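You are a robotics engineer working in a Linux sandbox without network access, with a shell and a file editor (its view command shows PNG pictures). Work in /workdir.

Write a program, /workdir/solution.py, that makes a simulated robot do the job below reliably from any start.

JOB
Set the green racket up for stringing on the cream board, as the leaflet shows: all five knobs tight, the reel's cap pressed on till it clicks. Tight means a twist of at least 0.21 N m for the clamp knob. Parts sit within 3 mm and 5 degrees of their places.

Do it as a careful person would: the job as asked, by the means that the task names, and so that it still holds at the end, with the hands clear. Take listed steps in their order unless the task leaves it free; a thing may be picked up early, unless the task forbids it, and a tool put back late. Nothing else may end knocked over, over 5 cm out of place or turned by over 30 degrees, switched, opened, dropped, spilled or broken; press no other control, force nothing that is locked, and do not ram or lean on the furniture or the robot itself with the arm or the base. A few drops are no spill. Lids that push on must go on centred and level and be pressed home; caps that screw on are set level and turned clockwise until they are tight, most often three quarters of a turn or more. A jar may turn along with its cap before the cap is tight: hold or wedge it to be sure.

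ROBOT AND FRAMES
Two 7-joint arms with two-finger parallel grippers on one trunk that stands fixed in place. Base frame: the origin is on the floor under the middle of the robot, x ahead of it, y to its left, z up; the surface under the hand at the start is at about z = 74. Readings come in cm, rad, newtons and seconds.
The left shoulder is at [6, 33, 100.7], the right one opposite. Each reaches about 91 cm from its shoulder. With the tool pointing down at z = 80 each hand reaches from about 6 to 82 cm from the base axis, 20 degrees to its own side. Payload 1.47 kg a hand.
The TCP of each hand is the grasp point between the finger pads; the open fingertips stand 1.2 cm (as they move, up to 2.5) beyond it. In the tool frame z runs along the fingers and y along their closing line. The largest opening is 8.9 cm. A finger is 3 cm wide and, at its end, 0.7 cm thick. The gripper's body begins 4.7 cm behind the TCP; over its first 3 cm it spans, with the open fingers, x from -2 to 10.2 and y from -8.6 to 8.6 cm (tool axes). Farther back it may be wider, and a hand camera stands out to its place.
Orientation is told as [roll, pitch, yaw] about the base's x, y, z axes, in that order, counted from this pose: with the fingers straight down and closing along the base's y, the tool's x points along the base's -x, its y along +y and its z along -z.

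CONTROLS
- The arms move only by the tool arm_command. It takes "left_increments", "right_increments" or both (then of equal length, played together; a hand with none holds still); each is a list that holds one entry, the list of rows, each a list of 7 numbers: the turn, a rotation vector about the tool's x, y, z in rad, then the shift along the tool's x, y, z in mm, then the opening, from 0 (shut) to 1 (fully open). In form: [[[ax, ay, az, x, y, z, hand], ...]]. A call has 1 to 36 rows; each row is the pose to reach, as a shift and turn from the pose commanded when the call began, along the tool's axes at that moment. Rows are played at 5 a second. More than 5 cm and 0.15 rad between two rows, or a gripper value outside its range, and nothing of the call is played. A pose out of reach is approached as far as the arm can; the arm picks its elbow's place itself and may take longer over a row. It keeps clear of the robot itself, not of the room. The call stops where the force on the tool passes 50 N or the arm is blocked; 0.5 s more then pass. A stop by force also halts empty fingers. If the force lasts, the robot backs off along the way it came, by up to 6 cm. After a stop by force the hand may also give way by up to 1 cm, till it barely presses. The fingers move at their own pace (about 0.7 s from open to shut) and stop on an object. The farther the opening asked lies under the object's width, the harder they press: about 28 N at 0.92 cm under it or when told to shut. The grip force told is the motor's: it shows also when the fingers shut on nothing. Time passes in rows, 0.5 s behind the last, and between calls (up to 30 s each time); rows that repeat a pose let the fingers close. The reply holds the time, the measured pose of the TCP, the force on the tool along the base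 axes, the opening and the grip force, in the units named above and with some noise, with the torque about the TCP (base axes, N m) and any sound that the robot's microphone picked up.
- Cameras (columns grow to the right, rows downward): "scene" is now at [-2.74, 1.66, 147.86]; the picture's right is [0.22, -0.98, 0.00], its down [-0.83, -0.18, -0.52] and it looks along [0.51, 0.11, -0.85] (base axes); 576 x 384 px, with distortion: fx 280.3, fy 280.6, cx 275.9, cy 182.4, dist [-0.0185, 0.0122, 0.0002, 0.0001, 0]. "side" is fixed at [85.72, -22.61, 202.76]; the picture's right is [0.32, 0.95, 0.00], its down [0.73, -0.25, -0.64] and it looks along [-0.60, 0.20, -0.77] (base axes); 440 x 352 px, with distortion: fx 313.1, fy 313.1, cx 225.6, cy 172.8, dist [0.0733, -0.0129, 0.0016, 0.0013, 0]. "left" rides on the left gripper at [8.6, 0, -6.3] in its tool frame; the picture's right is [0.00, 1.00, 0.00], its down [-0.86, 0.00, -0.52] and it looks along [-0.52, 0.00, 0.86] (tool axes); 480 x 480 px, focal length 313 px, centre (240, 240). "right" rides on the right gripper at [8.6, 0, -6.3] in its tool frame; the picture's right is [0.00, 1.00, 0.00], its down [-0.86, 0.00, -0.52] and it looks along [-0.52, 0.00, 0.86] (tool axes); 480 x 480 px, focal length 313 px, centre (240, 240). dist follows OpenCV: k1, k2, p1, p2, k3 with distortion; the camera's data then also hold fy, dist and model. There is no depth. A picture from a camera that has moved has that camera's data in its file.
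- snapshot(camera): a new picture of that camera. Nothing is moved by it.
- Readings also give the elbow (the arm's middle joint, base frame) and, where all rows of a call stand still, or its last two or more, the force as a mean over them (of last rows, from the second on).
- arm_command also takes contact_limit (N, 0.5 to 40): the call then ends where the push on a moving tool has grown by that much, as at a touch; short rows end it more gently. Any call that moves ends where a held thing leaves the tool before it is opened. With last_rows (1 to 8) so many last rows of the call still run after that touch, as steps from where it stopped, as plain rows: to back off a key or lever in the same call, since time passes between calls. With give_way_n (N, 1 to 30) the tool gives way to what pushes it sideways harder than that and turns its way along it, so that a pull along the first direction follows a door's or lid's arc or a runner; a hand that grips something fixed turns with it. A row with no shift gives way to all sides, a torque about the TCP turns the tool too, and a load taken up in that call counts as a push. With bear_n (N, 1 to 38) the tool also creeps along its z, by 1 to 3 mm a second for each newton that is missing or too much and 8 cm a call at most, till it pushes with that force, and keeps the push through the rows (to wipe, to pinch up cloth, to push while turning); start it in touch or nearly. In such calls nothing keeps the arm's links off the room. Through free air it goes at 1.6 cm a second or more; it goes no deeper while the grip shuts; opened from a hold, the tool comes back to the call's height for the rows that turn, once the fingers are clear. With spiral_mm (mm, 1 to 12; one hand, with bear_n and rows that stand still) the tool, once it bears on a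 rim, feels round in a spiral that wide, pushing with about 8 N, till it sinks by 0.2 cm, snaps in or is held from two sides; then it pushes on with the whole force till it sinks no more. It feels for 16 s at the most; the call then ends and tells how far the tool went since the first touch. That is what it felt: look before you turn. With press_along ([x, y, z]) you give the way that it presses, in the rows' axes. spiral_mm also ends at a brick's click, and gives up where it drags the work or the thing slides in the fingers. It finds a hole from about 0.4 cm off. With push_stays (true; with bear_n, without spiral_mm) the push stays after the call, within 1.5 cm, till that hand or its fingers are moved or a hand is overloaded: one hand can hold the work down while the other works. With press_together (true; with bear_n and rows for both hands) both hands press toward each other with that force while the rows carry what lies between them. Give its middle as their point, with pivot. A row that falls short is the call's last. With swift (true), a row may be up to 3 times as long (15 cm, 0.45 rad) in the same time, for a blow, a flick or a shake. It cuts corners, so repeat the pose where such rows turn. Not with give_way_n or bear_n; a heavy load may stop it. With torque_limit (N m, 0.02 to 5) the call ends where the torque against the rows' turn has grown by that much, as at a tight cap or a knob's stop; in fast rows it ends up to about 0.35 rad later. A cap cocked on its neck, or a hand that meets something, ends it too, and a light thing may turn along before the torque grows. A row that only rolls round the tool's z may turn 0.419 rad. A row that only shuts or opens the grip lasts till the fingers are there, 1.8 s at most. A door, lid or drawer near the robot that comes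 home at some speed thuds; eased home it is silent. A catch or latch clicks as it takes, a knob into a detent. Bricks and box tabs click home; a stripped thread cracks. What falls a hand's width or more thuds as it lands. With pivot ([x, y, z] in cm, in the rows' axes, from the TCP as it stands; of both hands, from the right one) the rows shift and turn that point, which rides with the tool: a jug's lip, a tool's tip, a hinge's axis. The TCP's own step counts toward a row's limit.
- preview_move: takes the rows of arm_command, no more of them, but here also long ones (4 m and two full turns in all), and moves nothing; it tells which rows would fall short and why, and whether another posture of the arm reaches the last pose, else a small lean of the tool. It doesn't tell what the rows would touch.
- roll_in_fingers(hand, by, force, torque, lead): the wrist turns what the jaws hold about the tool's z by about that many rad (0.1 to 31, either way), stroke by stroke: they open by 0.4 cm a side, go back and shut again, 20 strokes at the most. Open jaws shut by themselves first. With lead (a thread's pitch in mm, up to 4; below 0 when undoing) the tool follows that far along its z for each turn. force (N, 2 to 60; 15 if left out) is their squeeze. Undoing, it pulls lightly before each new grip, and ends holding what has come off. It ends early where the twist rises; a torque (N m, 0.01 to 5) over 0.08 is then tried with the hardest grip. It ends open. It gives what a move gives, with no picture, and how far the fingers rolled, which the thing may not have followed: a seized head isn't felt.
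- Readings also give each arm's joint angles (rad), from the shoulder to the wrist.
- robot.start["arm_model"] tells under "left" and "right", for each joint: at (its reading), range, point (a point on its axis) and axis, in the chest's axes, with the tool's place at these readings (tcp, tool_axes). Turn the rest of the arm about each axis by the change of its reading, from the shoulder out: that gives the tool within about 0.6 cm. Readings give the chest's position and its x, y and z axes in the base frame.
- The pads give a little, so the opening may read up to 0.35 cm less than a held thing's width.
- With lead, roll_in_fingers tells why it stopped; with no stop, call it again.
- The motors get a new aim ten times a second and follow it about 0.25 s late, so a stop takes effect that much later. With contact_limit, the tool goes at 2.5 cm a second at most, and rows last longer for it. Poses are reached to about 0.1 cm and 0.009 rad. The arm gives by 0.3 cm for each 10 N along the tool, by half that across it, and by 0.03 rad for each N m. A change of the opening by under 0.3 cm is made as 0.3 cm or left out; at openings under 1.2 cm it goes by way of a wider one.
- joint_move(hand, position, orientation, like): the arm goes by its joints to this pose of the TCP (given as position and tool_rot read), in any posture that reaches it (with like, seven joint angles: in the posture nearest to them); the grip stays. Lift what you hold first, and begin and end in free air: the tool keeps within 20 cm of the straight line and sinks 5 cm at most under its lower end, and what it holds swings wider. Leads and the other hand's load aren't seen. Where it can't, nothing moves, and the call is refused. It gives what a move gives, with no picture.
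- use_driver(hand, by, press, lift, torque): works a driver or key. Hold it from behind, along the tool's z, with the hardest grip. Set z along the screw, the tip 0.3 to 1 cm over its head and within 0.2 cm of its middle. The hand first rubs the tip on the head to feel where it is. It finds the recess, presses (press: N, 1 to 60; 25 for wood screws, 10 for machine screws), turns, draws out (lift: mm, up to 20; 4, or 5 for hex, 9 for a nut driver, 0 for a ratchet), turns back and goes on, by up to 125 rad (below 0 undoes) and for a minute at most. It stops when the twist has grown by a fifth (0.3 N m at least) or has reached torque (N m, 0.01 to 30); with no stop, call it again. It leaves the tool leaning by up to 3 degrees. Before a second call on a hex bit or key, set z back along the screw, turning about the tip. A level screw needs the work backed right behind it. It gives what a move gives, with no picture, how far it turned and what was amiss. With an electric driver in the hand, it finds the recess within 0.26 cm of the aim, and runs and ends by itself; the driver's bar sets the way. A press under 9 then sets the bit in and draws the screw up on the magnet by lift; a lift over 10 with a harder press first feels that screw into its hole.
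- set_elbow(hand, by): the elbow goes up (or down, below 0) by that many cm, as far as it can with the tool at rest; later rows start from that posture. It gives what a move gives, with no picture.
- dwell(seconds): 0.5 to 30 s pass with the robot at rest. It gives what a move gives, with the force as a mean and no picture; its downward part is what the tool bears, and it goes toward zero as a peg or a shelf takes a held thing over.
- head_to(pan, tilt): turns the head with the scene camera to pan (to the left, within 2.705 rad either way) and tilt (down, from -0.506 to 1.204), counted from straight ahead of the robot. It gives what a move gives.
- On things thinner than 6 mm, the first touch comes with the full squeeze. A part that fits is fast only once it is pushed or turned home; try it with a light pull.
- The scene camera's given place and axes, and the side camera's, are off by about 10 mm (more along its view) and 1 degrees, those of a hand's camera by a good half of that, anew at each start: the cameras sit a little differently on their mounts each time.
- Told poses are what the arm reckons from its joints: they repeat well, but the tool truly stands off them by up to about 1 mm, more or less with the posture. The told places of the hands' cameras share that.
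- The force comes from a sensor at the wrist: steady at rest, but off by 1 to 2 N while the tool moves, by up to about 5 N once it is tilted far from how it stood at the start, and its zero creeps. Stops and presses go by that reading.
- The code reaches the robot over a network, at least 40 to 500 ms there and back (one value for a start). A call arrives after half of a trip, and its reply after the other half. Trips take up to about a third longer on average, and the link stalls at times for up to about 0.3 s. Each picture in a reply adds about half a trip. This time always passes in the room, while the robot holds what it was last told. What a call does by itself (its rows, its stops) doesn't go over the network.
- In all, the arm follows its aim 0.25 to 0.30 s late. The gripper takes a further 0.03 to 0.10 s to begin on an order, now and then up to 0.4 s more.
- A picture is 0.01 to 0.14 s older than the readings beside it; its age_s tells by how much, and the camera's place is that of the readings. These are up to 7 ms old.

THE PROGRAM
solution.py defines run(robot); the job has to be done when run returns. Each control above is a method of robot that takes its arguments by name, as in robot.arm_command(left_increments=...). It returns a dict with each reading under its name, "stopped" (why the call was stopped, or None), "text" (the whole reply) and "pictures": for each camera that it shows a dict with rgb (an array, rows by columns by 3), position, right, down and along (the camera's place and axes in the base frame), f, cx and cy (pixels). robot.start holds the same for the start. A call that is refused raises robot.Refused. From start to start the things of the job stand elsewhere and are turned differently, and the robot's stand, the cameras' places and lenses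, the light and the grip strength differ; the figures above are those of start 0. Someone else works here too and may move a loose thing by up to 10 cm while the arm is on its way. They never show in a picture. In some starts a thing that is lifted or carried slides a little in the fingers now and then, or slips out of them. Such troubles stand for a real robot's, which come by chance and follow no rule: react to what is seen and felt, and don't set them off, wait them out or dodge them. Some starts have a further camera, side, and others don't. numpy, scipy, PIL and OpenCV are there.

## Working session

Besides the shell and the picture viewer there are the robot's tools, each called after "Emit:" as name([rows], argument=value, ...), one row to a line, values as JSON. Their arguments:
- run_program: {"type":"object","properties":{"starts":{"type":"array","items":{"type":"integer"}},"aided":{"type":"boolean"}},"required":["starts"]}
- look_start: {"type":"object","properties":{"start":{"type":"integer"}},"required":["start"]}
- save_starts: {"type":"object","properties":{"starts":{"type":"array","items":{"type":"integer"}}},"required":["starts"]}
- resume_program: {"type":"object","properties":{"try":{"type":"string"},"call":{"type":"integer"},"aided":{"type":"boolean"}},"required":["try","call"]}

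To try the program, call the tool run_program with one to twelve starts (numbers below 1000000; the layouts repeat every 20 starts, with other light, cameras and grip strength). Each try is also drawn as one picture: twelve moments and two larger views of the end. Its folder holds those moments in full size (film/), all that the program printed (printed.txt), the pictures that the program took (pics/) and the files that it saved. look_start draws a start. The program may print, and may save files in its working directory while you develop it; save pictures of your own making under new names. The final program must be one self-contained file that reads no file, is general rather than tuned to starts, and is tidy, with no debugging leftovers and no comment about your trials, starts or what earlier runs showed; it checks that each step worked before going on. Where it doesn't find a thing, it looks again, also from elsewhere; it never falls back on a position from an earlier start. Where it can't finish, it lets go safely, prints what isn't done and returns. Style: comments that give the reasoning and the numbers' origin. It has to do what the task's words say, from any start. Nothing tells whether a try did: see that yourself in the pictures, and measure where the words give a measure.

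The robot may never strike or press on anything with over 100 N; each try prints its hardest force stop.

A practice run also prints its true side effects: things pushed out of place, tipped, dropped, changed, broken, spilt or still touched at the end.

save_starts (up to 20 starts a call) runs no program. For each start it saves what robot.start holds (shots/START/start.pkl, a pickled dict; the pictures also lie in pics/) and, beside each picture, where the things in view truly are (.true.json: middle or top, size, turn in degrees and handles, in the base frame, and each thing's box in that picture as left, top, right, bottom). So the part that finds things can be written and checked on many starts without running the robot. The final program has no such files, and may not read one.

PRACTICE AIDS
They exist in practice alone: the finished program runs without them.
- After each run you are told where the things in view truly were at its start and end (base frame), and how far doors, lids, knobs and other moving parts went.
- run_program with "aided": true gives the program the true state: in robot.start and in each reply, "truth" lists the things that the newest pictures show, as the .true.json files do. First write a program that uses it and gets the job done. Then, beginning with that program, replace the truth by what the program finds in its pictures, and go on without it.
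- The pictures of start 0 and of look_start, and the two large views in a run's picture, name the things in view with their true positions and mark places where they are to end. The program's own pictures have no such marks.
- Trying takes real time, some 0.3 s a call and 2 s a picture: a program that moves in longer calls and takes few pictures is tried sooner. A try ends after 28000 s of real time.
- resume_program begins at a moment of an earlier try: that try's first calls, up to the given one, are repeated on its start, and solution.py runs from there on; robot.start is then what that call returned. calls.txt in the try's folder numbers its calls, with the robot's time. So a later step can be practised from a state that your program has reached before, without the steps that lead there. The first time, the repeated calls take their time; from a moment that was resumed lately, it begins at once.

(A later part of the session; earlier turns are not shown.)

```bash
cd /workdir && ls && wc -l src/* && cat src/10_base.py src/15_view.py src/20_arm.py
```

```text
benches
build.py
cal0.pkl
cal1.pkl
crop.py
dev_collect.py
dev_ins.py
dev_log.py
dev_phys.py
dev_x.py
dl.py
e1.py
ed.py
ex0.py
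ex1.py
ex2.py
g1.py
g2.py
g3.py
g4.py
g5.py
g6.py
g7.py
geo.py
kin.py
lib.py
mock.py
mont.py
o1.txt
o2.txt
pics
q1.py
q10.py
q11.py
q12.py
q13.py
q14.py
q15.py
q16.py
q17.py
q18.py
q2.py
q3.py
q4.py
q5.py
q6.py
q7.py
q8.py
q9.py
runs
shots
solution.py
src
start0
t1.py
tr.py
tr.txt
truth.pkl
v
    96 src/10_base.py
   120 src/15_view.py
   222 src/20_arm.py
   119 src/30_board.py
   152 src/40_shapes.py
   236 src/45_seeing.py
   164 src/50_bench.py
   215 src/60_plan.py
   164 src/70_crew.py
   264 src/80_handling.py
   329 src/90_job.py
  2081 total
"""Sets the racket up for stringing on the board, in the order of the leaflet.

Lengths are in cm and angles in rad. A pose is a 4 x 4 matrix into the base frame. All seeing is
done with the two hand cameras: each is first calibrated on the outline printed on the board, and
the parts are then found by fitting their shapes to the edges in several pictures.
"""
import collections
import contextlib
import copy
import functools
import itertools

import cv2
import numpy as np
from scipy.optimize import least_squares
from scipy.spatial.transform import Rotation

UP = np.array([0.0, 0.0, 1.0])


class Trouble(Exception):
    """A step did not work as planned; the caller may look again and repeat it."""


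# ---------------------------------------------------------------------------------- poses

def shift(x=0.0, y=0.0, z=0.0):
    pose = np.eye(4)
    pose[:3, 3] = x, y, z
    return pose


def turn(x=0.0, y=0.0, z=0.0):
    """The pose that turns by this rotation vector."""
    pose = np.eye(4)
    pose[:3, :3] = cv2.Rodrigues(np.array([x, y, z], float))[0]
    return pose


def inverse(pose):
    return np.linalg.inv(pose)


def apply(pose, points):
    return np.asarray(points, float) @ pose[:3, :3].T + pose[:3, 3]


def rotation_vector(pose):
    return Rotation.from_matrix(pose[:3, :3]).as_rotvec()


def placed(pose, point):
    """The same orientation at another place."""
    result = pose.copy()
    result[:3, 3] = point
    return result


def raised(pose, height):
    return shift(z=height) @ pose


def gap(first, second):
    """The distance and the angle between two poses."""
    between = inverse(first) @ second
    return np.linalg.norm(between[:3, 3]), np.linalg.norm(rotation_vector(between))


def blend(first, second, share):
    between = inverse(first) @ second
    return first @ shift(*(between[:3, 3] * share)) @ turn(*(rotation_vector(between) * share))


def tilt(pose):
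    return np.arccos(np.clip(pose[2, 2], -1, 1))


def heading(vector):
    return np.arctan2(vector[1], vector[0])


def wrap(angle):
    return (angle + np.pi) % (2 * np.pi) - np.pi


def unit(vectors):
    return vectors / np.maximum(np.linalg.norm(vectors, axis=-1, keepdims=True), 1e-9)


def grid(*axes):
    """All combinations of the values along these axes, one in each row."""
    return np.stack(np.meshgrid(*axes, indexing="ij"), -1).reshape(-1, len(axes))


def span(low, high, step):
    return np.linspace(low, high, int(np.ceil(abs(high - low) / step - 1e-6)) + 1)


# --------------------------------------------------------------------------- the cameras

# From the data sheet: the camera sits beside the fingers and leans 0.5437 towards them.
CAMERA_MOUNT = shift(8.6, 0, -6.3) @ turn(y=-0.5437) @ turn(z=np.pi / 2)
FAINT_EDGE = 0.025      # a change of brightness for each pixel that just stands out of the grain


def sample(image, pixels):
    """The image's values at these (column, row) positions, which may have any shape."""
    shape = pixels.shape[:-1]
    flat = pixels.reshape(-1, 2).astype(np.float32)
    count, width = len(flat), 1024          # remap takes no more than 32767 in a row or column
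    flat = np.vstack([flat, np.zeros((width - count % width, 2), np.float32)]).reshape(-1, width, 2)
    values = cv2.remap(image, flat, None, cv2.INTER_LINEAR)
    return values.reshape(-1, *image.shape[2:])[:count].reshape(shape + image.shape[2:])


def grown(mask, pixels):
    disc = cv2.getStructuringElement(cv2.MORPH_ELLIPSE, (2 * pixels + 1,) * 2)
    return cv2.dilate(mask.astype(np.uint8), disc) > 0


class View:
    """A picture of a hand camera, and where it was taken from."""

    def __init__(self, arm, picture):
        self.rgb, self.focal = picture["rgb"], picture["f"]
        self.centre = np.array([picture["cx"], picture["cy"]]) - 0.5    # to pixel indices
        # The picture's axes are told more finely than the tool's angles. The place is taken from
        # the TCP's reading, so that what is seen lies in the frame in which the arm is steered.
        told = np.eye(4)
        axes = np.transpose([picture["right"], picture["down"], picture["along"]])
        told[:3, :3] = Rotation.from_matrix(axes).as_matrix()
        self.tool = placed(told @ inverse(CAMERA_MOUNT), arm.pose[:3, 3])
        self.camera = self.tool @ arm.mount
        self.opening = min(arm.width, FULL_OPENING)
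        self.fields = {}

    @property
    def eye(self):
        return self.camera[:3, 3]

    def project(self, points):
        local = (points - self.eye) @ self.camera[:3, :3]
        return local[..., :2] / np.maximum(local[..., 2:], 1e-3) * self.focal + self.centre

    def rays(self, pixels):
        flat = (np.asarray(pixels, float) - self.centre) / self.focal
        return unit(np.concatenate([flat, np.ones_like(flat[..., :1])], -1) @ self.camera[:3, :3].T)

    def on_level(self, pixels, height):
        rays = self.rays(pixels)
        return self.eye + rays * (height - self.eye[2]) / np.minimum(rays[..., 2:], -1e-3)

    def scale(self, point):
        """Pixels for each cm at this point."""
        return self.focal / max((point - self.eye) @ self.camera[:3, 2], 3.0)

    def sees(self, points):
        return sample(self.free, self.project(np.asarray(points, float))) > 0.9

    def across(self, points, tangents):
        """The pixels of points on an edge, and the edge's normals in the picture."""
        pixels = self.project(points)
        along = unit(self.project(points + 1e-3 * tangents) - pixels)
        return pixels, along[:, ::-1] * (1, -1)

    def free(self):
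        """1 where the picture shows the room, 0 at its border and on the camera's own fingers."""
        mask = np.zeros(self.rgb.shape[:2], np.uint8)
        for low, high, _ in hand_blocks(self.opening)[:8]:
            corners = self.project(apply(self.tool, grid(*zip(low, high))))
            cv2.fillConvexPoly(mask, cv2.convexHull(np.clip(corners, -4e3, 4e3).astype(np.int32)), 1)
        mask[[0, -1]] = mask[:, [0, -1]] = 1
        return (~grown(mask, 5)).astype(np.float32)

    def balanced(self):
        """The colours as shares of those of the table and the board, which fill most of any
        picture. This takes out the exposure and the colour cast."""
        colours = cv2.GaussianBlur(self.rgb, (0, 0), 0.7).astype(np.float32)
        some = colours[::4, ::4][self.free[::4, ::4] > 0]
        pale = some[some.min(1) >= np.percentile(some.min(1), 65)]
        return colours / np.maximum(np.median(pale, axis=0), 1)

    def hsv(self):
        return cv2.cvtColor(self.balanced, cv2.COLOR_RGB2HSV)

    def print_lines(self):
        """How much darker than its surroundings a pixel is, within pale areas only."""
        grey = np.log(self.rgb.astype(np.float32).mean(2) + 8)
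        ridges = cv2.GaussianBlur(grey, (0, 0), 3) - cv2.GaussianBlur(grey, (0, 0), 0.7)
        smooth = cv2.medianBlur(self.hsv, 5)
        return ridges * self.free * ~grown((smooth[..., 1] > 0.25) | (smooth[..., 2] < 0.35), 4)

    def smooth(self):
        return cv2.GaussianBlur(self.rgb.astype(np.float32), (0, 0), 0.6)

    def directions(self):
        """Along each edge, the cosine and sine of twice its normal's angle; elsewhere zero."""
        logs = np.log(self.smooth + 12)
        right, down = (cv2.Sobel(logs, -1, *order) / 8 for order in ((1, 0), (0, 1)))
        doubled = np.dstack([(right ** 2 - down ** 2).mean(2), (2 * right * down).mean(2)])
        strength = np.sqrt(np.linalg.norm(doubled, axis=2)) + 1e-6
        crest = (strength / cv2.dilate(strength, np.ones((3, 3)))) ** 6
        return doubled * (crest * self.free / (strength ** 2 + FAINT_EDGE ** 2))[..., None]

    def edge_field(self, blur):
        """The directions spread over `blur` pixels, scaled so that a lone edge reads about 1."""
        blur = 1.4 ** round(np.log(max(blur, 1)) / np.log(1.4))
        if blur not in self.fields:
            self.fields[blur] = cv2.GaussianBlur(self.directions, (0, 0), blur) * np.float32(1.8 * blur)
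        return self.fields[blur]


# ------------------------------------------------------------------------------- the arms

FULL_OPENING = 8.9
POINTING_DOWN = np.diag([-1.0, 1.0, -1.0, 1.0])     # the tool's pose at roll = pitch = yaw = 0
ROW_SHIFT, ROW_TURN, MOST_ROWS = 4.5, 0.14, 36      # a little under the limits of arm_command


def tip_reach(opening):
    """How far the fingertips stand beyond the TCP: they swing on parallel links 5.5 long."""
    return np.sqrt(5.5 ** 2 - (opening / 2 - 0.9) ** 2) - 2.97


def hand_blocks(opening):
    """The hand as boxes (low corner, high corner) in the tool frame, with the spacing at which
    each is sampled. The sizes are from the data sheet and from pictures of the other hand."""
    inner, tip = opening / 2, tip_reach(opening)
    knuckle = min(inner + 5.0, 8.7)
    finger = [((-1.5, inner, tip - 1.0), (1.5, inner + 0.7, tip), 0.25),
              ((-1.5, inner, tip - 4.0), (1.5, inner + 1.35, tip - 1.0), 0.35),
              ((-1.5, inner, -4.7), (1.5, inner + 2.6, tip - 4.0), 0.6),
              ((-1.5, inner + 2.6, -7.5), (1.5, knuckle, tip - 5.2), 0.8)]
    other = [((a[0], -b[1], a[2]), (b[0], -a[1], b[2]), step) for a, b, step in finger]
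    return finger + other + [
        ((-1.5, -1.5, -4.7), (1.5, 1.5, -2.2), 0.4),        # what a stud meets between the fingers
        ((-2.8, -5.3, -7.7), (2.8, 5.3, -4.7), 0.8),        # palm
        ((-3.8, -5.3, -15.0), (3.8, 5.3, -7.7), 1.0),       # motor
        ((-5.9, -2.5, -12.0), (-3.3, 2.5, -8.2), 0.8),      # plug box
        ((7.8, -2.3, -9.7), (11.0, 2.3, -5.6), 0.8),        # camera
        ((-4.8, -4.8, -26.0), (4.8, 4.8, -15.0), 2.0)]      # wrist


def box_surface(low, high, step):
    points = grid(*(span(a, b, step) for a, b in zip(low, high)))
    return points[(np.isclose(points, low) | np.isclose(points, high)).any(1)]


@functools.lru_cache(maxsize=None)
def hand_points(opening):
    return np.vstack([box_surface(*block) for block in hand_blocks(opening)])


@functools.lru_cache(maxsize=None)
def hand_corners(opening):
    return np.vstack([grid(*zip(low, high)) for low, high, _ in hand_blocks(opening)])


class Link:
    """The robot with its newest readings."""

    def __init__(self, robot):
        self.robot, self.readings = robot, robot.start
        self.has_clicked = False        # whether the microphone has picked up a snap

    def call(self, control, **arguments):
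        try:
            self.readings = getattr(self.robot, control)(**arguments)
        except self.robot.Refused as refusal:
            raise Trouble(f"{control} was refused: {refusal}") from refusal
        self.has_clicked |= "snap" in str(self.readings.get("heard"))
        return self.readings


class Arm:
    def __init__(self, link, side):
        self.link, self.side = link, side
        start = link.robot.start
        model, chest = start["arm_model"][side], np.eye(4)
        chest[:3, :3], chest[:3, 3] = np.transpose(start["chest axes"]), start["chest position"]
        self.pivots = apply(chest, model["point"])
        self.axes = unit(np.array(model["axis"]) @ chest[:3, :3].T)
        self.known_joints, self.limits = np.array(model["at"]), np.array(model["range"])
        self.known_pose = shift(*apply(chest, model["tcp"]))
        self.known_pose[:3, :3] = Rotation.from_matrix(
            chest[:3, :3] @ np.transpose(model["tool_axes"])).as_matrix()
        self.shoulder = self.pivots[0]
        self.opening = FULL_OPENING     # as last asked for
        self.mount = CAMERA_MOUNT       # the camera in the tool frame
        self.board = None               # the board's pose as this arm reckons it

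    def reading(self, name):
        return np.array(self.link.readings[f"{self.side}_{name}"])

    @property
    def pose(self):
        pose = shift(*self.reading("position"))
        pose[:3, :3] = Rotation.from_euler("xyz", self.reading("tool_rot")).as_matrix()
        return pose @ POINTING_DOWN

    @property
    def width(self):
        return float(self.reading("grip_width"))

    @property
    def joints(self):
        return self.reading("joint angles")

    def forward(self, joints):
        """The tool's pose at these joint angles, with a point and the direction of each axis."""
        chain, pivots, axes = np.eye(4), [], []
        for pivot, axis, angle in zip(self.pivots, self.axes, joints - self.known_joints):
            pivots.append(apply(chain, pivot))
            axes.append(chain[:3, :3] @ axis)
            step = turn(*(axis * angle))
            step[:3, 3] = pivot - step[:3, :3] @ pivot
            chain = chain @ step
        return chain @ self.known_pose, np.array(pivots), np.array(axes)

    def posture(self, pose, spare=0.0):
        """Joint angles for a pose, or None where it is not in reach with `spare` cm to spare.

        The third joint is kept at zero: the elbow then stands above the line from shoulder to
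        wrist, clear of the table and of the other arm."""
        wrist = apply(pose, (0, 0, -24.7)) - self.shoulder      # the tool is 24.7 from the wrist
        if not 18.8 + spare < np.linalg.norm(wrist) < 72.2 - spare:     # 72.5 with the arm stretched
            return None
        joints = np.array([self.axes[0, 2] * heading(wrist), 0.2, 0, 1.6, 0, 1.3, 0])
        now, _, axes = self.forward(joints)
        joints[6] = np.arctan2(np.cross(now[:3, 0], pose[:3, 0]) @ axes[6], now[:3, 0] @ pose[:3, 0])
        free = [0, 1, 3, 4, 5, 6]
        for _ in range(20):
            now, pivots, axes = self.forward(joints)
            error = np.r_[pose[:3, 3] - now[:3, 3], 20 * rotation_vector(pose @ inverse(now))]
            if np.linalg.norm(error) < 0.03:
                joints[6] = wrap(joints[6])
                margin = 0.08 + 0.07 * spare
                inside = (joints > self.limits[:, 0] + margin) & (joints < self.limits[:, 1] - margin)
                # The elbow is straight at 0.4 and the wrist at 0: both are singular there.
                return joints if inside.all() and joints[3] > 0.55 + margin and joints[5] > 0.2 + margin else None
            slope = np.c_[np.cross(axes, now[:3, 3] - pivots), 20 * axes][free]
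            step = np.linalg.solve(slope @ slope.T + 0.3 * np.eye(6), slope @ error)
            joints[free] += step * min(1.0, 0.5 / np.abs(step).max())
        return None

    def play(self, poses, openings=None, **options):
        """Plays rows that lead through these poses, and returns the reply."""
        back = inverse(self.pose)
        openings = [self.opening] * len(poses) if openings is None else openings
        rows = [[*map(float, rotation_vector(back @ pose)), *map(float, 10 * (back @ pose)[:3, 3]),
                 float(min(opening / FULL_OPENING, 1.0))] for pose, opening in zip(poses, openings)]
        self.opening = openings[-1]
        return self.link.call("arm_command", **{f"{self.side}_increments": [rows]}, **options)

    def line(self, goal, step=ROW_SHIFT, **options):
        """Moves straight towards the goal. Tells whether something stopped the move."""
        start = self.pose
        distance, angle = gap(start, goal)
        count = int(max(min(distance / step, MOST_ROWS - 1), angle / ROW_TURN)) + 1
        poses = [blend(start, goal, (i + 1) / count) for i in range(count)]
        return self.play(poses, **options)["stopped"] is not None

    def glide(self, goal, step=ROW_SHIFT, **options):
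        """A straight move through free air, which has to arrive."""
        if gap(self.pose, goal)[0] < 0.15 and gap(self.pose, goal)[1] < 0.01:
            return
        for _ in range(2):
            if self.line(goal, step, **options):
                break
            distance, angle = gap(self.pose, goal)
            if distance < 0.5 and angle < 0.03:
                return
        raise Trouble(f"the {self.side} arm was held up on its way")

    def settle(self, goal, within=0.04, within_angle=0.01):
        """Friction in the joints leaves the tool up to 1 mm short: small steps take that out."""
        self.glide(goal)
        for _ in range(4):
            error = goal[:3, 3] - self.pose[:3, 3]
            if np.hypot(*error[:2]) < within and abs(error[2]) < 2 * within and gap(self.pose, goal)[1] < within_angle:
                return
            self.line(goal)

    def feel(self, goal, step=0.4, force=6.0):
        """A slow straight move that ends at a touch. Tells whether it was ended so."""
        return self.line(goal, step, contact_limit=force)

    def bear(self, force, rows, **options):
        """Presses straight down with this force, and returns the reply."""
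        return self.play([self.pose] * rows, bear_n=force, press_along=(-self.pose[2, :3]).tolist(), **options)

    def spin(self, angle, step, point, **options):
        """Turns the tool about the vertical through a point, anticlockwise from above, by at most
        `step` in a row. Tells whether something stopped the move."""
        axis, pivot = self.pose[2, :3], apply(inverse(self.pose), point)
        if step > ROW_TURN:     # such rows may only roll round the tool's own axis
            axis = np.array([0.0, 0.0, -1.0])
        else:
            options["pivot"] = pivot.tolist()
        rows = [[*map(float, axis * turned), 0.0, 0.0, 0.0, float(self.opening / FULL_OPENING)]
                for turned in span(0, angle, step)[1:]]
        return self.link.call("arm_command", **{f"{self.side}_increments": [rows]}, **options)["stopped"] is not None

    def swing(self, goal, joints, splits=3):
        """A move by the joints, which also puts the elbow back in its place. The robot refuses one
        in which the tool strays far from the straight line: that is made in two halves."""
        angles = Rotation.from_matrix((goal @ POINTING_DOWN)[:3, :3]).as_euler("xyz")
        try:
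            reply = self.link.call("joint_move", hand=self.side, position=goal[:3, 3].tolist(),
                                   orientation=angles.tolist(), like=joints.tolist())
        except Trouble:
            if not splits:
                raise
            halfway = (self.joints + joints) / 2
            self.swing(self.forward(halfway)[0], halfway, splits - 1)
            self.swing(goal, joints, splits - 1)
            return
        distance, angle = gap(self.pose, goal)
        if reply["stopped"] or distance > 1.0 or angle > 0.05:
            raise Trouble(f"the {self.side} arm was held up on its way")

    def set_fingers(self, opening):
        """The first row lasts till the fingers are there; the second lets the grip firm up."""
        self.play([self.pose] * 2, [opening] * 2)

    def rest(self):
        """Stands still for a moment, after which force and torque read true."""
        self.link.call("dwell", seconds=0.5)

    def picture(self):
        self.rest()
        return View(self, self.link.robot.snapshot(camera=self.side)["pictures"][self.side])
```

```bash
cd /workdir && cat src/30_board.py src/40_shapes.py src/45_seeing.py
```

```text
# ------------------------------------------------------------------------------ the board
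# All sizes of the board and the parts were measured in calibrated pictures from several sides.
# The board's frame has its origin on its top, in the middle of the printed outline of the racket's
# head; y points along the printed line of the shaft.

TABLE_ABOUT = 74.0          # from the robot's description; the fit to the board refines it
BOARD_THICKNESS = 2.1
BOARD_EXTENT = (-13.5, -14.3), (13.5, 36.7)
HEAD_STUDS = [(10.4, 6.82), (10.4, -6.82), (-10.4, 6.82), (-10.4, -6.82)]
CLAMP_STUD, GUIDE_STUD, SPINDLE = (2.2, 32.25), (-2.2, 32.25), (7.2, 22.25)
STUD_TOPS = {**dict.fromkeys(HEAD_STUDS + [CLAMP_STUD], 6.5), GUIDE_STUD: 5.8, SPINDLE: 5.15}
STUD_RADIUS = 0.4


def head_outline(angles, grow=0.0):
    """The racket's head, and its outline on the board: a superellipse."""
    cos, sin = np.cos(angles), np.sin(angles)
    radius = (np.abs(cos / (10.5 + grow)) ** 2.124 + np.abs(sin / (11.955 + grow)) ** 2.124) ** (-1 / 2.124)
    return np.c_[radius * cos, radius * sin, np.zeros_like(angles)]


def printed_lines():
    """Points on the board's print, with their tangents."""
    angles = np.linspace(0, 2 * np.pi, 180, endpoint=False)
    shaft = grid([0.0], span(13, 35, 0.45), [0.0])
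    return (np.vstack([head_outline(angles), shaft]),
            np.vstack([unit(head_outline(angles + 1e-3) - head_outline(angles)), 0 * shaft + (0, 1, 0)]))


PRINT, PRINT_TANGENTS = printed_lines()

CELL = 0.2                                          # of all maps of the table
MAP_X, MAP_Y = span(-10, 120, CELL), span(-90, 110, CELL)


def level(height):
    """The map's cells as points at this height."""
    return grid(MAP_X, MAP_Y, [height]).reshape(len(MAP_X), len(MAP_Y), 3)


def cells(points):
    """The map's rows and columns under these points."""
    return tuple(np.clip(np.round((points[..., k] - ticks[0]) / CELL).astype(int), 0, len(ticks) - 1)
                 for k, ticks in enumerate((MAP_X, MAP_Y)))


def overlay(lines, outline, height, most_yaw):
    """The level pose at which an outline best covers the lines drawn in a map."""
    # Only lone lines count, so that the leaflet's print, the strings and the cloths do not match.
    lines = lines.astype(np.float32)
    lines = cv2.GaussianBlur(lines, (0, 0), 1) - cv2.GaussianBlur(lines, (0, 0), 8)
    best = -1, None
    for yaw in span(-most_yaw, most_yaw, 0.03):
        marks = np.round(apply(turn(z=yaw), outline)[:, :2] / CELL).astype(int)
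        low = marks.min(0)
        stencil = np.zeros(np.ptp(marks, axis=0) + 1, np.float32)
        stencil[tuple((marks - low).T)] = 1
        match = cv2.filter2D(lines, -1, stencil, anchor=(int(-low[1]), int(-low[0])),
                             borderType=cv2.BORDER_CONSTANT)
        row, column = np.unravel_index(match.argmax(), match.shape)
        if match[row, column] > best[0]:
            best = match[row, column], shift(MAP_X[row], MAP_Y[column], height) @ turn(z=yaw)
    return best[1]


def spot_board(view, height):
    """The pose at which the print best matches the thin dark lines of one picture."""
    points = level(height)
    lines = sample(grown(view.print_lines > 0.035, 1).astype(np.float32), view.project(points))
    return overlay(grown((lines > 0.5) & (unit(view.eye - points)[..., 2] > 0.5), 1), PRINT, height, 0.6)


def match_print(view, board, radius):
    """Looks across each printed line, `radius` pixels each way, for its darkest place.
    Gives which points were found, their normals and pixels, and the share of the print they are."""
    pixels, normals = view.across(apply(board, PRINT), PRINT_TANGENTS @ board[:3, :3].T)
    offsets = span(-radius, radius, 0.25)
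    probes = pixels[:, None] + normals[:, None] * offsets[:, None]
    along = normals[:, None, ::-1] * (1, -1)
    depth = np.mean([sample(view.print_lines, probes + k * along) for k in range(-2, 3)], axis=0)
    peak = offsets[depth.argmax(1)]
    found = (depth.max(1) > 0.025) & (np.abs(peak) < radius) & (sample(view.free, pixels) > 0.9)
    weights = np.maximum(depth - 0.5 * depth.max(1)[:, None], 0) * (np.abs(offsets - peak[:, None]) < 1.6)
    middle = weights @ offsets / (weights.sum(1) + 1e-9)
    return found, normals[found], (pixels + normals * middle[:, None])[found]


def fit_board(views, board, mount, free_mount):
    """Fits the board's pose, and if asked the camera's mount, to the print in these pictures.
    Gives both, and the share of the print that lies where the fit says, averaged over them."""
    def unpack(values):
        return (board @ shift(*values[:3]) @ turn(z=values[3]),
                mount @ shift(*values[4:7]) @ turn(*values[7:10]))

    def misfit(values):
        pose, seat = unpack(values)
        points, errors = apply(pose, PRINT), []
        for view, offset, (found, normals, pixels) in zip(views, values[10:].reshape(-1, 3), matches):
            view.camera = shift(*offset) @ view.tool @ seat
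            errors.append(((view.project(points[found]) - pixels) * normals).sum(1))
        return np.concatenate(errors + [values * stiffness])

    # The mount is told to about 0.6 and 0.01; each reading of the arm is good to about 0.03.
    stiffness = np.r_[0.1, 0.1, 0.1 if free_mount else 30, 1,
                      np.repeat([0.2, 5], 3) * (1 if free_mount else 1e4), [10] * 3 * len(views)]
    values = np.zeros(len(stiffness))
    for radius in (24, 16, 8, 4, 2, 2):
        pose, seat = unpack(values)
        for view, offset in zip(views, values[10:].reshape(-1, 3)):
            view.camera = shift(*offset) @ view.tool @ seat
        matches = [match_print(view, pose, radius) for view in views]
        values = least_squares(misfit, values, loss="cauchy" if radius > 4 else "soft_l1",
                               f_scale=radius / 6, x_scale="jac", max_nfev=15).x
    pose, seat = unpack(values)
    for view in views:
        view.camera = view.tool @ seat
    return pose, seat, np.mean([found.mean() for found, _, _ in matches])


# ------------------------------------------------------------------------------ the parts

def circle(radius, height, spacing, x=0.0):
    """Points on a level circle, with their tangents."""
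    angles = np.linspace(0, 2 * np.pi, max(int(2 * np.pi * radius / spacing), 8), endpoint=False)
    cos, sin, zero = np.cos(angles), np.sin(angles), 0 * angles
    return np.c_[x + radius * cos, radius * sin, zero + height, -sin, cos, zero]


def segment(start, end, spacing):
    """Points on a straight edge, with their tangents."""
    start, way = np.array(start, float), np.subtract(end, start)
    count = int(np.linalg.norm(way) / spacing) + 1
    return np.c_[start + way * ((np.arange(count) + 0.5) / count)[:, None], np.tile(unit(way), (count, 1))]


class Shape:
    """A kind of part, made of drums (radius, bottom, top) and blocks (low corner, high corner).
    Its frame has its origin in the middle of its underside as it is mounted, and z along its bore.
    A hole is (x, height, radius); `colour` holds the ranges of hue, saturation and brightness."""

    def __init__(self, name, count, colour, drums=(), blocks=(), holes=(), two_sided=False):
        self.name, self.count, self.colour = name, count, colour
        self.drums, self.blocks, self.two_sided = drums, blocks, two_sided
        boxes = np.array([((-r, -r, a), (r, r, b)) for r, a, b in drums] + list(blocks), float)
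        self.lows, self.highs = boxes[:, 0], boxes[:, 1]
        self.height, self.width = self.highs[:, 2].max(), 2 * self.highs[:, 1].max()
        self.middle = np.array([0, 0, self.height / 2])
        self.spacing = 0.1 * np.linalg.norm(self.highs.max(0) - self.lows.min(0)) ** 0.75
        lines = [circle(r, z, self.spacing) for r, *ends in drums for z in ends]
        for low, high in blocks:
            lines += [segment(a, b, self.spacing) for a, b in itertools.combinations(grid(*zip(low, high)), 2)
                      if (a != b).sum() == 1]
        self.lines = np.vstack(lines + [circle(r, z, 0.6 * self.spacing, x) for x, z, r in holes])
        self.is_hole = np.arange(len(self.lines)) >= sum(map(len, lines))
        skin = [box_surface(low, high, 0.2) for low, high in blocks]
        for radius, bottom, top in drums:
            skin += [circle(radius, z, 0.2)[:, :3] for z in span(bottom, top, 0.2)]
            skin += [circle(r, z, 0.2)[:, :3] for r in span(0, radius, 0.2) for z in (bottom, top)]
        self.skin = np.vstack(skin)
        self.reach = np.linalg.norm(self.skin - self.middle, axis=1).max()

    def crossings(self, points, ways):
        """How far along each ray it enters and leaves each solid. The solids are shrunk a
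        little, so that a ray which only grazes an edge misses them."""
        points, ways = points[:, None], ways[:, None] + 1e-9
        first, second = (self.lows + 0.03 - points) / ways, (self.highs - 0.03 - points) / ways
        enter, leave = np.minimum(first, second).max(2), np.maximum(first, second).min(2)
        if self.drums:
            flat = (ways[..., :2] ** 2).sum(2)
            nearest = -(points[..., :2] * ways[..., :2]).sum(2) / flat
            half = nearest ** 2 - ((points[..., :2] ** 2).sum(2) - (self.highs[:, 0] - 0.03) ** 2) / flat
            half = np.sign(half) * np.sqrt(np.abs(half))
            enter, leave = np.maximum(enter, nearest - half), np.minimum(leave, nearest + half)
        return enter, leave

    def edges(self, pose, eye):
        """The points and tangents of the edges seen from `eye`, and a weight for each: the outline
        and the holes always show, an edge between two faces only if the light falls well."""
        eye, lines = apply(inverse(pose), eye), [self.lines]
        for radius, bottom, top in self.drums:
            spread = np.arccos(min(radius / max(np.hypot(*eye[:2]), 1e-6), 1))
            for angle in heading(eye) + np.array([spread, -spread]):
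                x, y = radius * np.cos(angle), radius * np.sin(angle)
                lines.append(segment((x, y, bottom), (x, y, top), self.spacing))
        lines = np.vstack(lines)
        ways = unit(eye - lines[:, :3])
        enter, leave = self.crossings(lines[:, :3], ways)
        hidden = (leave > np.maximum(enter, 0)).any(1)
        weights = np.where((enter < np.minimum(leave, 0)).any(1), 0.4, 1.0)
        weights[:len(self.is_hole)][self.is_hole] = 1.0
        # An edge that is seen nearly end on covers few pixels.
        weights *= np.linalg.norm(np.cross(ways, lines[:, 3:]), axis=1)
        seen = ~hidden & (weights > 0.12)
        return apply(pose, lines[seen, :3]), lines[seen, 3:] @ pose[:3, :3].T, weights[seen]


class RacketShape:
    """The racket, in a frame like the board's: the origin in the middle of the head, y along the
    shaft. Its frame is 0.7 wide and 0.94 high and its shaft 0.72 thick; from y = 35 to 39 a cone
    leads on to the handle, which is 2.5 thick."""
    name, two_sided, width = "racket", True, 0.72
    middle, balance, length = np.zeros(3), 21.0, 54.8       # it balances and ends at these y

    def __init__(self):
        shaft = PRINT[:, 1] > 12.5
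        sleeve = shaft & (PRINT[:, 1] < 15.5)           # thicker, where the shaft joins the head
        self.points, self.tangents = PRINT[~sleeve], PRINT_TANGENTS[~sleeve]
        self.radii = np.where(shaft[~sleeve, None], (0.36, 0.36), (0.35, 0.47))
        angles = np.linspace(0, 2 * np.pi, 400)
        self.skin = np.vstack([head_outline(angles, grow) + (0, 0, 0.47) for grow in span(-10.3, 0.35, 0.2)]
                              + [circle(np.interp(y, (34.6, 35, 39), (0.36, 0.5, 1.25)), y, 0.1)[:, (0, 2, 1)]
                                 for y in span(12, self.length, 0.2)])

    def edges(self, pose, eye):
        """Both sides of the tubes, as seen from `eye`."""
        outward = np.cross(self.tangents, UP)
        across = unit(np.cross(self.tangents, apply(inverse(pose), eye) - self.points))
        reach = np.c_[(across * outward).sum(1), across[:, 2]] * self.radii
        reach = unit(reach) * self.radii
        side = reach[:, :1] * outward + reach[:, 1:] * UP
        points = apply(pose, np.vstack([self.points + side, self.points - side]))
        return points, np.tile(self.tangents @ pose[:3, :3].T, (2, 1)), np.ones(len(points))


class Group:
    """Several parts that are fitted as one."""
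    middle = np.zeros(3)

    def __init__(self, parts):
        self.parts = parts

    def edges(self, pose, eye):
        return tuple(map(np.concatenate, zip(*(part.shape.edges(pose @ part.pose, eye) for part in self.parts))))


def painted(hsv, colour):
    (hue, hue_range), (least, most), (darkest, brightest) = colour
    return ((np.abs((hsv[..., 0] - hue + 180) % 360 - 180) <= hue_range) & (hsv[..., 1] >= least)
            & (hsv[..., 1] <= most) & (hsv[..., 2] >= darkest) & (hsv[..., 2] <= brightest))


BLACK = (0, 180), (0, 0.5), (0, 0.44)
GREEN = (130, 40), (0.25, 1), (0.12, 9)
WOOD = (33, 7.5), (0.2, 0.65), (0.3, 9)       # the floor's tiles have a hue of 17 to 23
PALE = (0, 180), (0, 0.2), (0.42, 9)

POST = Shape("post", 4, PALE, drums=[(1.65, 0, 3.53), (0.85, 3.53, 4.6)],
             holes=[(0, 0, 0.42), (0, 4.6, 0.42)])
PAD = Shape("pad", 4, BLACK, drums=[(1.6, 0, 1.0)], holes=[(0, 0, 0.43), (0, 1.0, 0.43)], two_sided=True)
KNOB = Shape("knob", 5, ((-2, 12), (0.25, 1), (0.25, 9)), drums=[(0.8, 0, 0.7), (1.5, 0.7, 1.85)],
             holes=[(0, 0, 0.39), (0, 1.85, 0.39)])
SADDLE = Shape("saddle", 1, ((213, 35), (0.08, 0.35), (0.3, 1.2)),
               blocks=[((-3.6, -1.7, 0), (3.6, 1.7, 3.64)), ((-3.6, -1.7, 3.64), (-0.74, 1.7, 4.4)),
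                       ((0.74, -1.7, 3.64), (3.6, 1.7, 4.4))],
               holes=[(x, z, 0.46) for x in (-2.2, 2.2) for z in (0, 4.4)])
BAR = Shape("bar", 1, ((220, 20), (0.36, 1), (0.2, 9)), blocks=[((-3.6, -1.3, 0), (3.6, 1.3, 1.2))],
            holes=[(x, z, 0.46) for x in (-2.2, 2.2) for z in (0, 1.2)], two_sided=True)
REEL = Shape("reel", 1, ((50, 9), (0.35, 1), (0.4, 9)), drums=[(2.9, 0, 0.3), (2.4, 0.3, 2.7), (2.9, 2.7, 3.0)],
             holes=[(0, 0, 0.5), (0, 3.0, 0.5)], two_sided=True)
RING = Shape("ring", 1, GREEN, drums=[(1.355, 0, 0.87)], holes=[(0, 0, 0.43), (0, 0.87, 0.43)], two_sided=True)
CAP = Shape("cap", 1, BLACK, drums=[(0.9, 0, 1.55), (0.6, 1.55, 1.8)], holes=[(0, 0, 0.42)])
RACKET = RacketShape()
SHAPES = POST, SADDLE, BAR, PAD, KNOB, REEL, RING, CAP


@functools.lru_cache(maxsize=None)
def stud_shape(length):
    """So much of a stud from its chamfered tip down."""
    return Shape("stud", 0, PALE, drums=[(STUD_RADIUS, 0, length - 0.1), (STUD_RADIUS - 0.1, length - 0.1, length)])


# --------------------------------------------------------------- fitting shapes to pictures

class Part:
    """A shape at a pose. `support` is the share of its edges that the pictures confirm."""

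    def __init__(self, shape, pose, support=1.0):
        self.shape, self.pose, self.support = shape, pose, support
        self.merit = 1.0        # how sure it is that this is the part
        self.is_inspected = False

    @property
    def centre(self):
        return apply(self.pose, self.shape.middle)

    @property
    def skin(self):
        return apply(self.pose, self.shape.skin)


def find_edges(view, points, tangents, radius):
    """Looks up to `radius` pixels across each expected edge for the nearest clear one. Gives the
    pixels, the normals, how far off the edge was found and how clear it is (0 to 1)."""
    pixels, normals = view.across(points, tangents)
    step = max(0.5, radius / 12)
    offsets = step * np.arange(-int(radius / step) - 2, int(radius / step) + 3)
    probes = pixels[:, None] + normals[:, None] * offsets[:, None]
    along = normals[:, None, ::-1] * (1, -1)
    before, after = sample(view.smooth, probes - along), sample(view.smooth, probes + along)
    colours = (before + after + sample(view.smooth, probes)) / 3
    change = np.sqrt(((colours[:, 2:] - colours[:, :-2]) ** 2).mean(2)) / (2 * step)
    rows, middle = np.arange(len(points)), change[:, 1:-1]
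    strength = middle / (colours[:, 2:-2].mean(2) + 12)
    lengthwise = np.sqrt(((after - before)[:, 2:-2] ** 2).mean(2)) / 2
    clear = strength ** 2 / (strength ** 2 + FAINT_EDGE ** 2) * middle ** 2 / (middle ** 2 + 2 * lengthwise ** 2 + 1e-6)
    clear *= (middle >= change[:, :-2]) & (middle > change[:, 2:])
    best = (clear * strength ** 0.25 * np.exp(-(offsets[2:-2] / radius) ** 2)).argmax(1)
    low, peak, high = (change[rows, best + k] for k in range(3))
    between = np.clip((high - low) / np.maximum(4 * peak - 2 * low - 2 * high, 1e-6), -0.5, 0.5)
    return pixels, normals, offsets[best + 2] + step * between, clear[rows, best]


# How firmly a fit is held to its first guess along and about x, y and z, in pixels for a cm or a rad.
FREE, ON_LEVEL = (0.3, 0.3, 0.3, 1, 1, 1), (0.3, 0.3, 0.3, 1e4, 1e4, 1)
SLIDING = 0.3, 0.3, 1e3, 1e4, 1e4, 1
FROM_AFAR = 1.0, 0.8, 0.6, 0.5, 0.35, 0.25, 0.18, 0.12      # radii for a first guess that may be far off


def refine(shape, pose, views, radii=(0.5, 0.35, 0.25, 0.18, 0.12, 0.12), firmness=FREE, frame=None):
    """Moves the shape till its edges lie on those in the pictures, searching `radii` cm around
    them in turn. The firmness is meant in `frame`, or else at the shape's middle in base axes."""
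    frame = shift(*apply(pose, shape.middle)) if frame is None else frame
    axes = np.kron(np.eye(2), frame[:3, :3]) * firmness
    moved, firmness = np.zeros(6), axes @ axes.T
    for radius in radii:
        centre = frame[:3, 3] + moved[:3]
        matrix, vector, confirmed, expected = firmness.copy(), -firmness @ moved, 0.0, 1e-6
        for view in views:
            points, tangents, weights = shape.edges(pose, view.eye)
            seen = view.sees(points)
            if seen.sum() < min(0.25 * len(seen), 25):
                continue
            points, tangents, weights = points[seen], tangents[seen], weights[seen]
            scale = view.scale(points.mean(0))
            pixels, normals, offsets, clear = find_edges(view, points, tangents, max(radius * scale, 1.5))
            # How many pixels an edge moves along its normal when its point moves by a cm.
            depth = (points - view.eye) @ view.camera[:3, 2]
            pull = np.c_[view.focal * normals, -((pixels - view.centre) * normals).sum(1)] / depth[:, None]
            pull = pull @ view.camera[:3, :3].T
            slope = np.c_[pull, np.cross(points - centre, pull)]
            # Edges count less the farther off they are found: they may belong to something else.
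            trust = weights * clear / (1 + (offsets / max(0.6 * radius * scale, 0.7)) ** 2) ** 2
            matrix += slope.T @ (slope * trust[:, None])
            vector += slope.T @ (offsets * trust)
            confirmed += weights @ (clear * np.exp(-(offsets / (0.7 + 0.05 * scale)) ** 2 / 2))
            expected += weights.sum()
        step = np.linalg.solve(matrix, vector)
        moved += step
        pose = shift(*(centre + step[:3])) @ turn(*step[3:]) @ shift(*-centre) @ pose
    return Part(shape, pose, confirmed / expected)


def support_at(shape, pose, views):
    return refine(shape, pose, views, (0.12,), (1e4,) * 6).support


def edge_scores(shape, pose, offsets, views, spacing):
    """How well the shape's edges match the pictures at each of these small shifts of the pose."""
    centre = apply(pose, shape.middle)
    total, count = np.zeros(len(offsets)), np.zeros(len(offsets))
    for view in views:
        middles = view.project(centre + offsets)
        seen = sample(view.free, middles)
        if not seen.any():
            continue
        points, tangents, weights = shape.edges(pose, view.eye)
        pixels, normals = view.across(points, tangents)
        doubled = np.c_[normals[:, 0] ** 2 - normals[:, 1] ** 2, 2 * normals.prod(1)] * weights[:, None]
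        probes = (middles - view.project(centre)).astype(np.float32)[:, None] + pixels.astype(np.float32)
        found = sample(view.edge_field(0.6 * spacing * view.scale(centre)), probes)
        total += seen * (found.reshape(len(offsets), -1) @ doubled.ravel().astype(np.float32)) / weights.sum()
        count += seen
    return total / (count + 0.5)


def attitudes(shape, upright_only):
    """Orientations in which the shape may lie, close enough together for `refine` to take over."""
    if shape.blocks:
        faces = [turn(), turn(x=np.pi)][:2 - shape.two_sided]
        faces += [] if upright_only else [turn(x=np.pi / 2), turn(y=np.pi / 2)]
        return [turn(z=yaw) @ face for face in faces for yaw in np.arange(0, 2 * np.pi, np.pi / 16)
                if yaw < np.pi or abs(face[2, 2]) < 0.5]
    tilts = [0, np.pi] if upright_only else span(0, np.pi, np.pi / 8)
    return [turn(z=yaw) @ turn(y=lean) for lean in tilts if lean < 1.6 or not shape.two_sided
            for yaw in np.linspace(0, 2 * np.pi, int(16 * np.sin(lean)) + 1, endpoint=False)]


def stands_out(part, views):
    """How much more of the part's colour there is within its outline than just outside it."""
    shares = []
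    for view in views:
        points, _, weights = part.shape.edges(part.pose, view.eye)
        if view.sees(points).mean() > 0.6:
            pixels, middle = view.project(points), view.project(part.centre)
            hull = cv2.convexHull(pixels.astype(np.float32))[:, 0]
            around = hull + unit(hull - middle) * 0.35 * view.scale(part.centre)
            inner, outer = (painted(sample(view.hsv, where), part.shape.colour).mean()
                            for where in (middle + 0.75 * (hull - middle), around))
            shares.append(inner - outer * (part.shape is not POST))     # the table is as pale as a post
    return np.mean(shares) if shares else 0.0


def polish(part, views):
    """Fits again while that helps, also upside down, and sets level what is nearly so."""
    shape = part.shape
    for _ in range(4):
        flipped = part.pose @ shift(z=shape.height) @ turn(x=np.pi)
        fits = [refine(shape, pose, views) for pose in (part.pose, flipped)[:2 - shape.two_sided]]
        # The saddle's slot shows only faintly: where the pictures leave it open, upright is likelier.
        before, part = part.support, max(fits + [part], key=lambda fit: fit.support + 0.02 * fit.pose[2, 2])
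        if part.support < before + 0.01:
            break
    if shape.two_sided and part.pose[2, 2] < 0:
        part.pose = part.pose @ shift(z=shape.height) @ turn(x=np.pi)
    if tilt(part.pose) * shape.reach < 0.2:         # less than the fit can tell
        level = shift(*part.centre) @ turn(z=heading(part.pose[:3, 0])) @ shift(*-shape.middle)
        part = refine(shape, level, views, (0.18, 0.12, 0.12), ON_LEVEL)
    if shape.drums:     # any turn about its axis is the same: take the one that makes x point up
        part.pose = part.pose @ turn(z=heading(part.pose[2, :2]) if tilt(part.pose) > 0.01 else 0)
    return part


def search(shape, seed, views, floor):
    """The best fit of the shape with its middle near `seed`. Most parts stand upright, so other
    attitudes are tried only if that does not fit well."""
    spacing = 0.3 if shape.reach < 3.2 else 0.4
    offsets = spacing * grid(range(-3, 4), range(-3, 4), range(-3, 4))
    best = Part(shape, shift(*seed), 0.0)
    for upright_only in (True, False):
        guesses = []
        for attitude in attitudes(shape, upright_only):
            pose = shift(*seed) @ attitude @ shift(*-shape.middle)
            lift = max(floor + 2 * spacing - (shape.skin @ pose[2, :3] + pose[2, 3]).min(), 0)
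            scores = edge_scores(shape, raised(pose, lift), offsets, views, spacing)
            guesses.append((scores.max(), shift(*offsets[scores.argmax()]) @ raised(pose, lift)))
        for _, pose in sorted(guesses, key=lambda guess: -guess[0])[:2 if upright_only else 5]:
            best = max(best, refine(shape, pose, views, (0.7, 0.5, 0.5, 0.35, 0.25, 0.18, 0.12)),
                       key=lambda part: part.support)
        if best.support > 0.4:
            best = polish(best, views)
        if best.support > 0.72:
            break
    return best


def peaks(values, radius, least):
    """The cells of a map that are higher than `least` and than all cells within `radius`."""
    top = cv2.dilate(values, cv2.getStructuringElement(cv2.MORPH_ELLIPSE, (2 * radius + 1,) * 2))
    cells = np.argwhere((values >= top) & (values > least))
    return cells[np.argsort(-values[tuple(cells.T)])]


def colour_seeds(shape, views, middle, radius, floor):
    """Places at which the pictures agree on a spot of the shape's colour and about its size."""
    step = 0.4
    xs, ys, zs = span(-radius, radius, step), span(-radius, radius, step), floor + span(0.4, 7.6, 0.6)
    points = grid(middle[0] + xs, middle[1] + ys, zs).reshape(len(xs), len(ys), len(zs), 3)
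    total, count = 0.0, 0.0
    for view in views:
        mask = painted(view.hsv, shape.colour).astype(np.float32) * view.free
        size = 0.5 * shape.reach * view.scale(middle)
        spots = cv2.GaussianBlur(mask, (0, 0), size) - cv2.GaussianBlur(mask, (0, 0), 3 * size)
        values = sample(np.dstack([spots * view.free, view.free]), view.project(points))
        total, count = total + values[..., 0], count + values[..., 1]
    votes = (total / (count + 0.5) * (count > 1.5)).astype(np.float32)
    return [points[i, j, votes[i, j].argmax()] for i, j in peaks(votes.max(2), 4, 0.12)]


def edge_seeds(shape, views, middle, radius, floor, upright_only):
    """Places at which the shape's edges match. The posts are nearly as pale as the table, so
    their colour does not give them away."""
    step, cells = 0.4, 20
    tiles = int(np.ceil(2 * radius / (cells * step)))
    ticks = step * (np.arange(cells) - (cells - 1) / 2)
    offsets = grid(ticks, ticks, [0, 0.4, 0.8])
    scores = np.zeros((tiles * cells, tiles * cells), np.float32)
    places = np.zeros(scores.shape + (3,))
    poses = [turn()] if upright_only else [turn(z=yaw) @ turn(y=np.pi / 2) for yaw in np.arange(12) * np.pi / 6]
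    for (i, j), attitude in itertools.product(np.ndindex(tiles, tiles), poses):
        centre = np.r_[middle[:2] + cells * step * (np.array([i, j]) - (tiles - 1) / 2),
                       floor - ((shape.skin - shape.middle) @ attitude[2, :3]).min()]
        found = edge_scores(shape, shift(*centre) @ attitude @ shift(*-shape.middle), offsets, views, step)
        found, tile = found.reshape(cells, cells, 3), np.s_[i * cells:(i + 1) * cells, j * cells:(j + 1) * cells]
        better = found.max(2) > scores[tile]
        scores[tile][better] = found.max(2)[better]
        places[tile][better] = (centre + offsets).reshape(cells, cells, 3, 3)[better, found.argmax(2)[better]]
    return [places[i, j] for i, j in peaks(scores, 5, 0.15)]


def is_believable(part, views):
    """On cloths, shadows and the racket's cone the support reaches 0.68 at most, and only with a
    contrast under 0.6. The saddle's grey differs least from that of a shadow."""
    part.merit = part.support * stands_out(part, views) + 0.12 * (part.shape is SADDLE)
    return part.support > 0.55 and part.merit > 0.42


def find_racket(views, height):
    """The racket's best fit at about this height."""
    points, green, seen = level(height), 0.0, 0.0
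    for view in views:
        values = sample(np.dstack([painted(view.hsv, GREEN) * view.free, view.free]), view.project(points))
        values *= unit(view.eye - points)[..., 2:] > 0.4
        green, seen = green + values[..., 0], seen + values[..., 1]
    pose = overlay(green / (seen + 0.5), PRINT, height, 0.9)
    return refine(RACKET, pose, views, FROM_AFAR)
```

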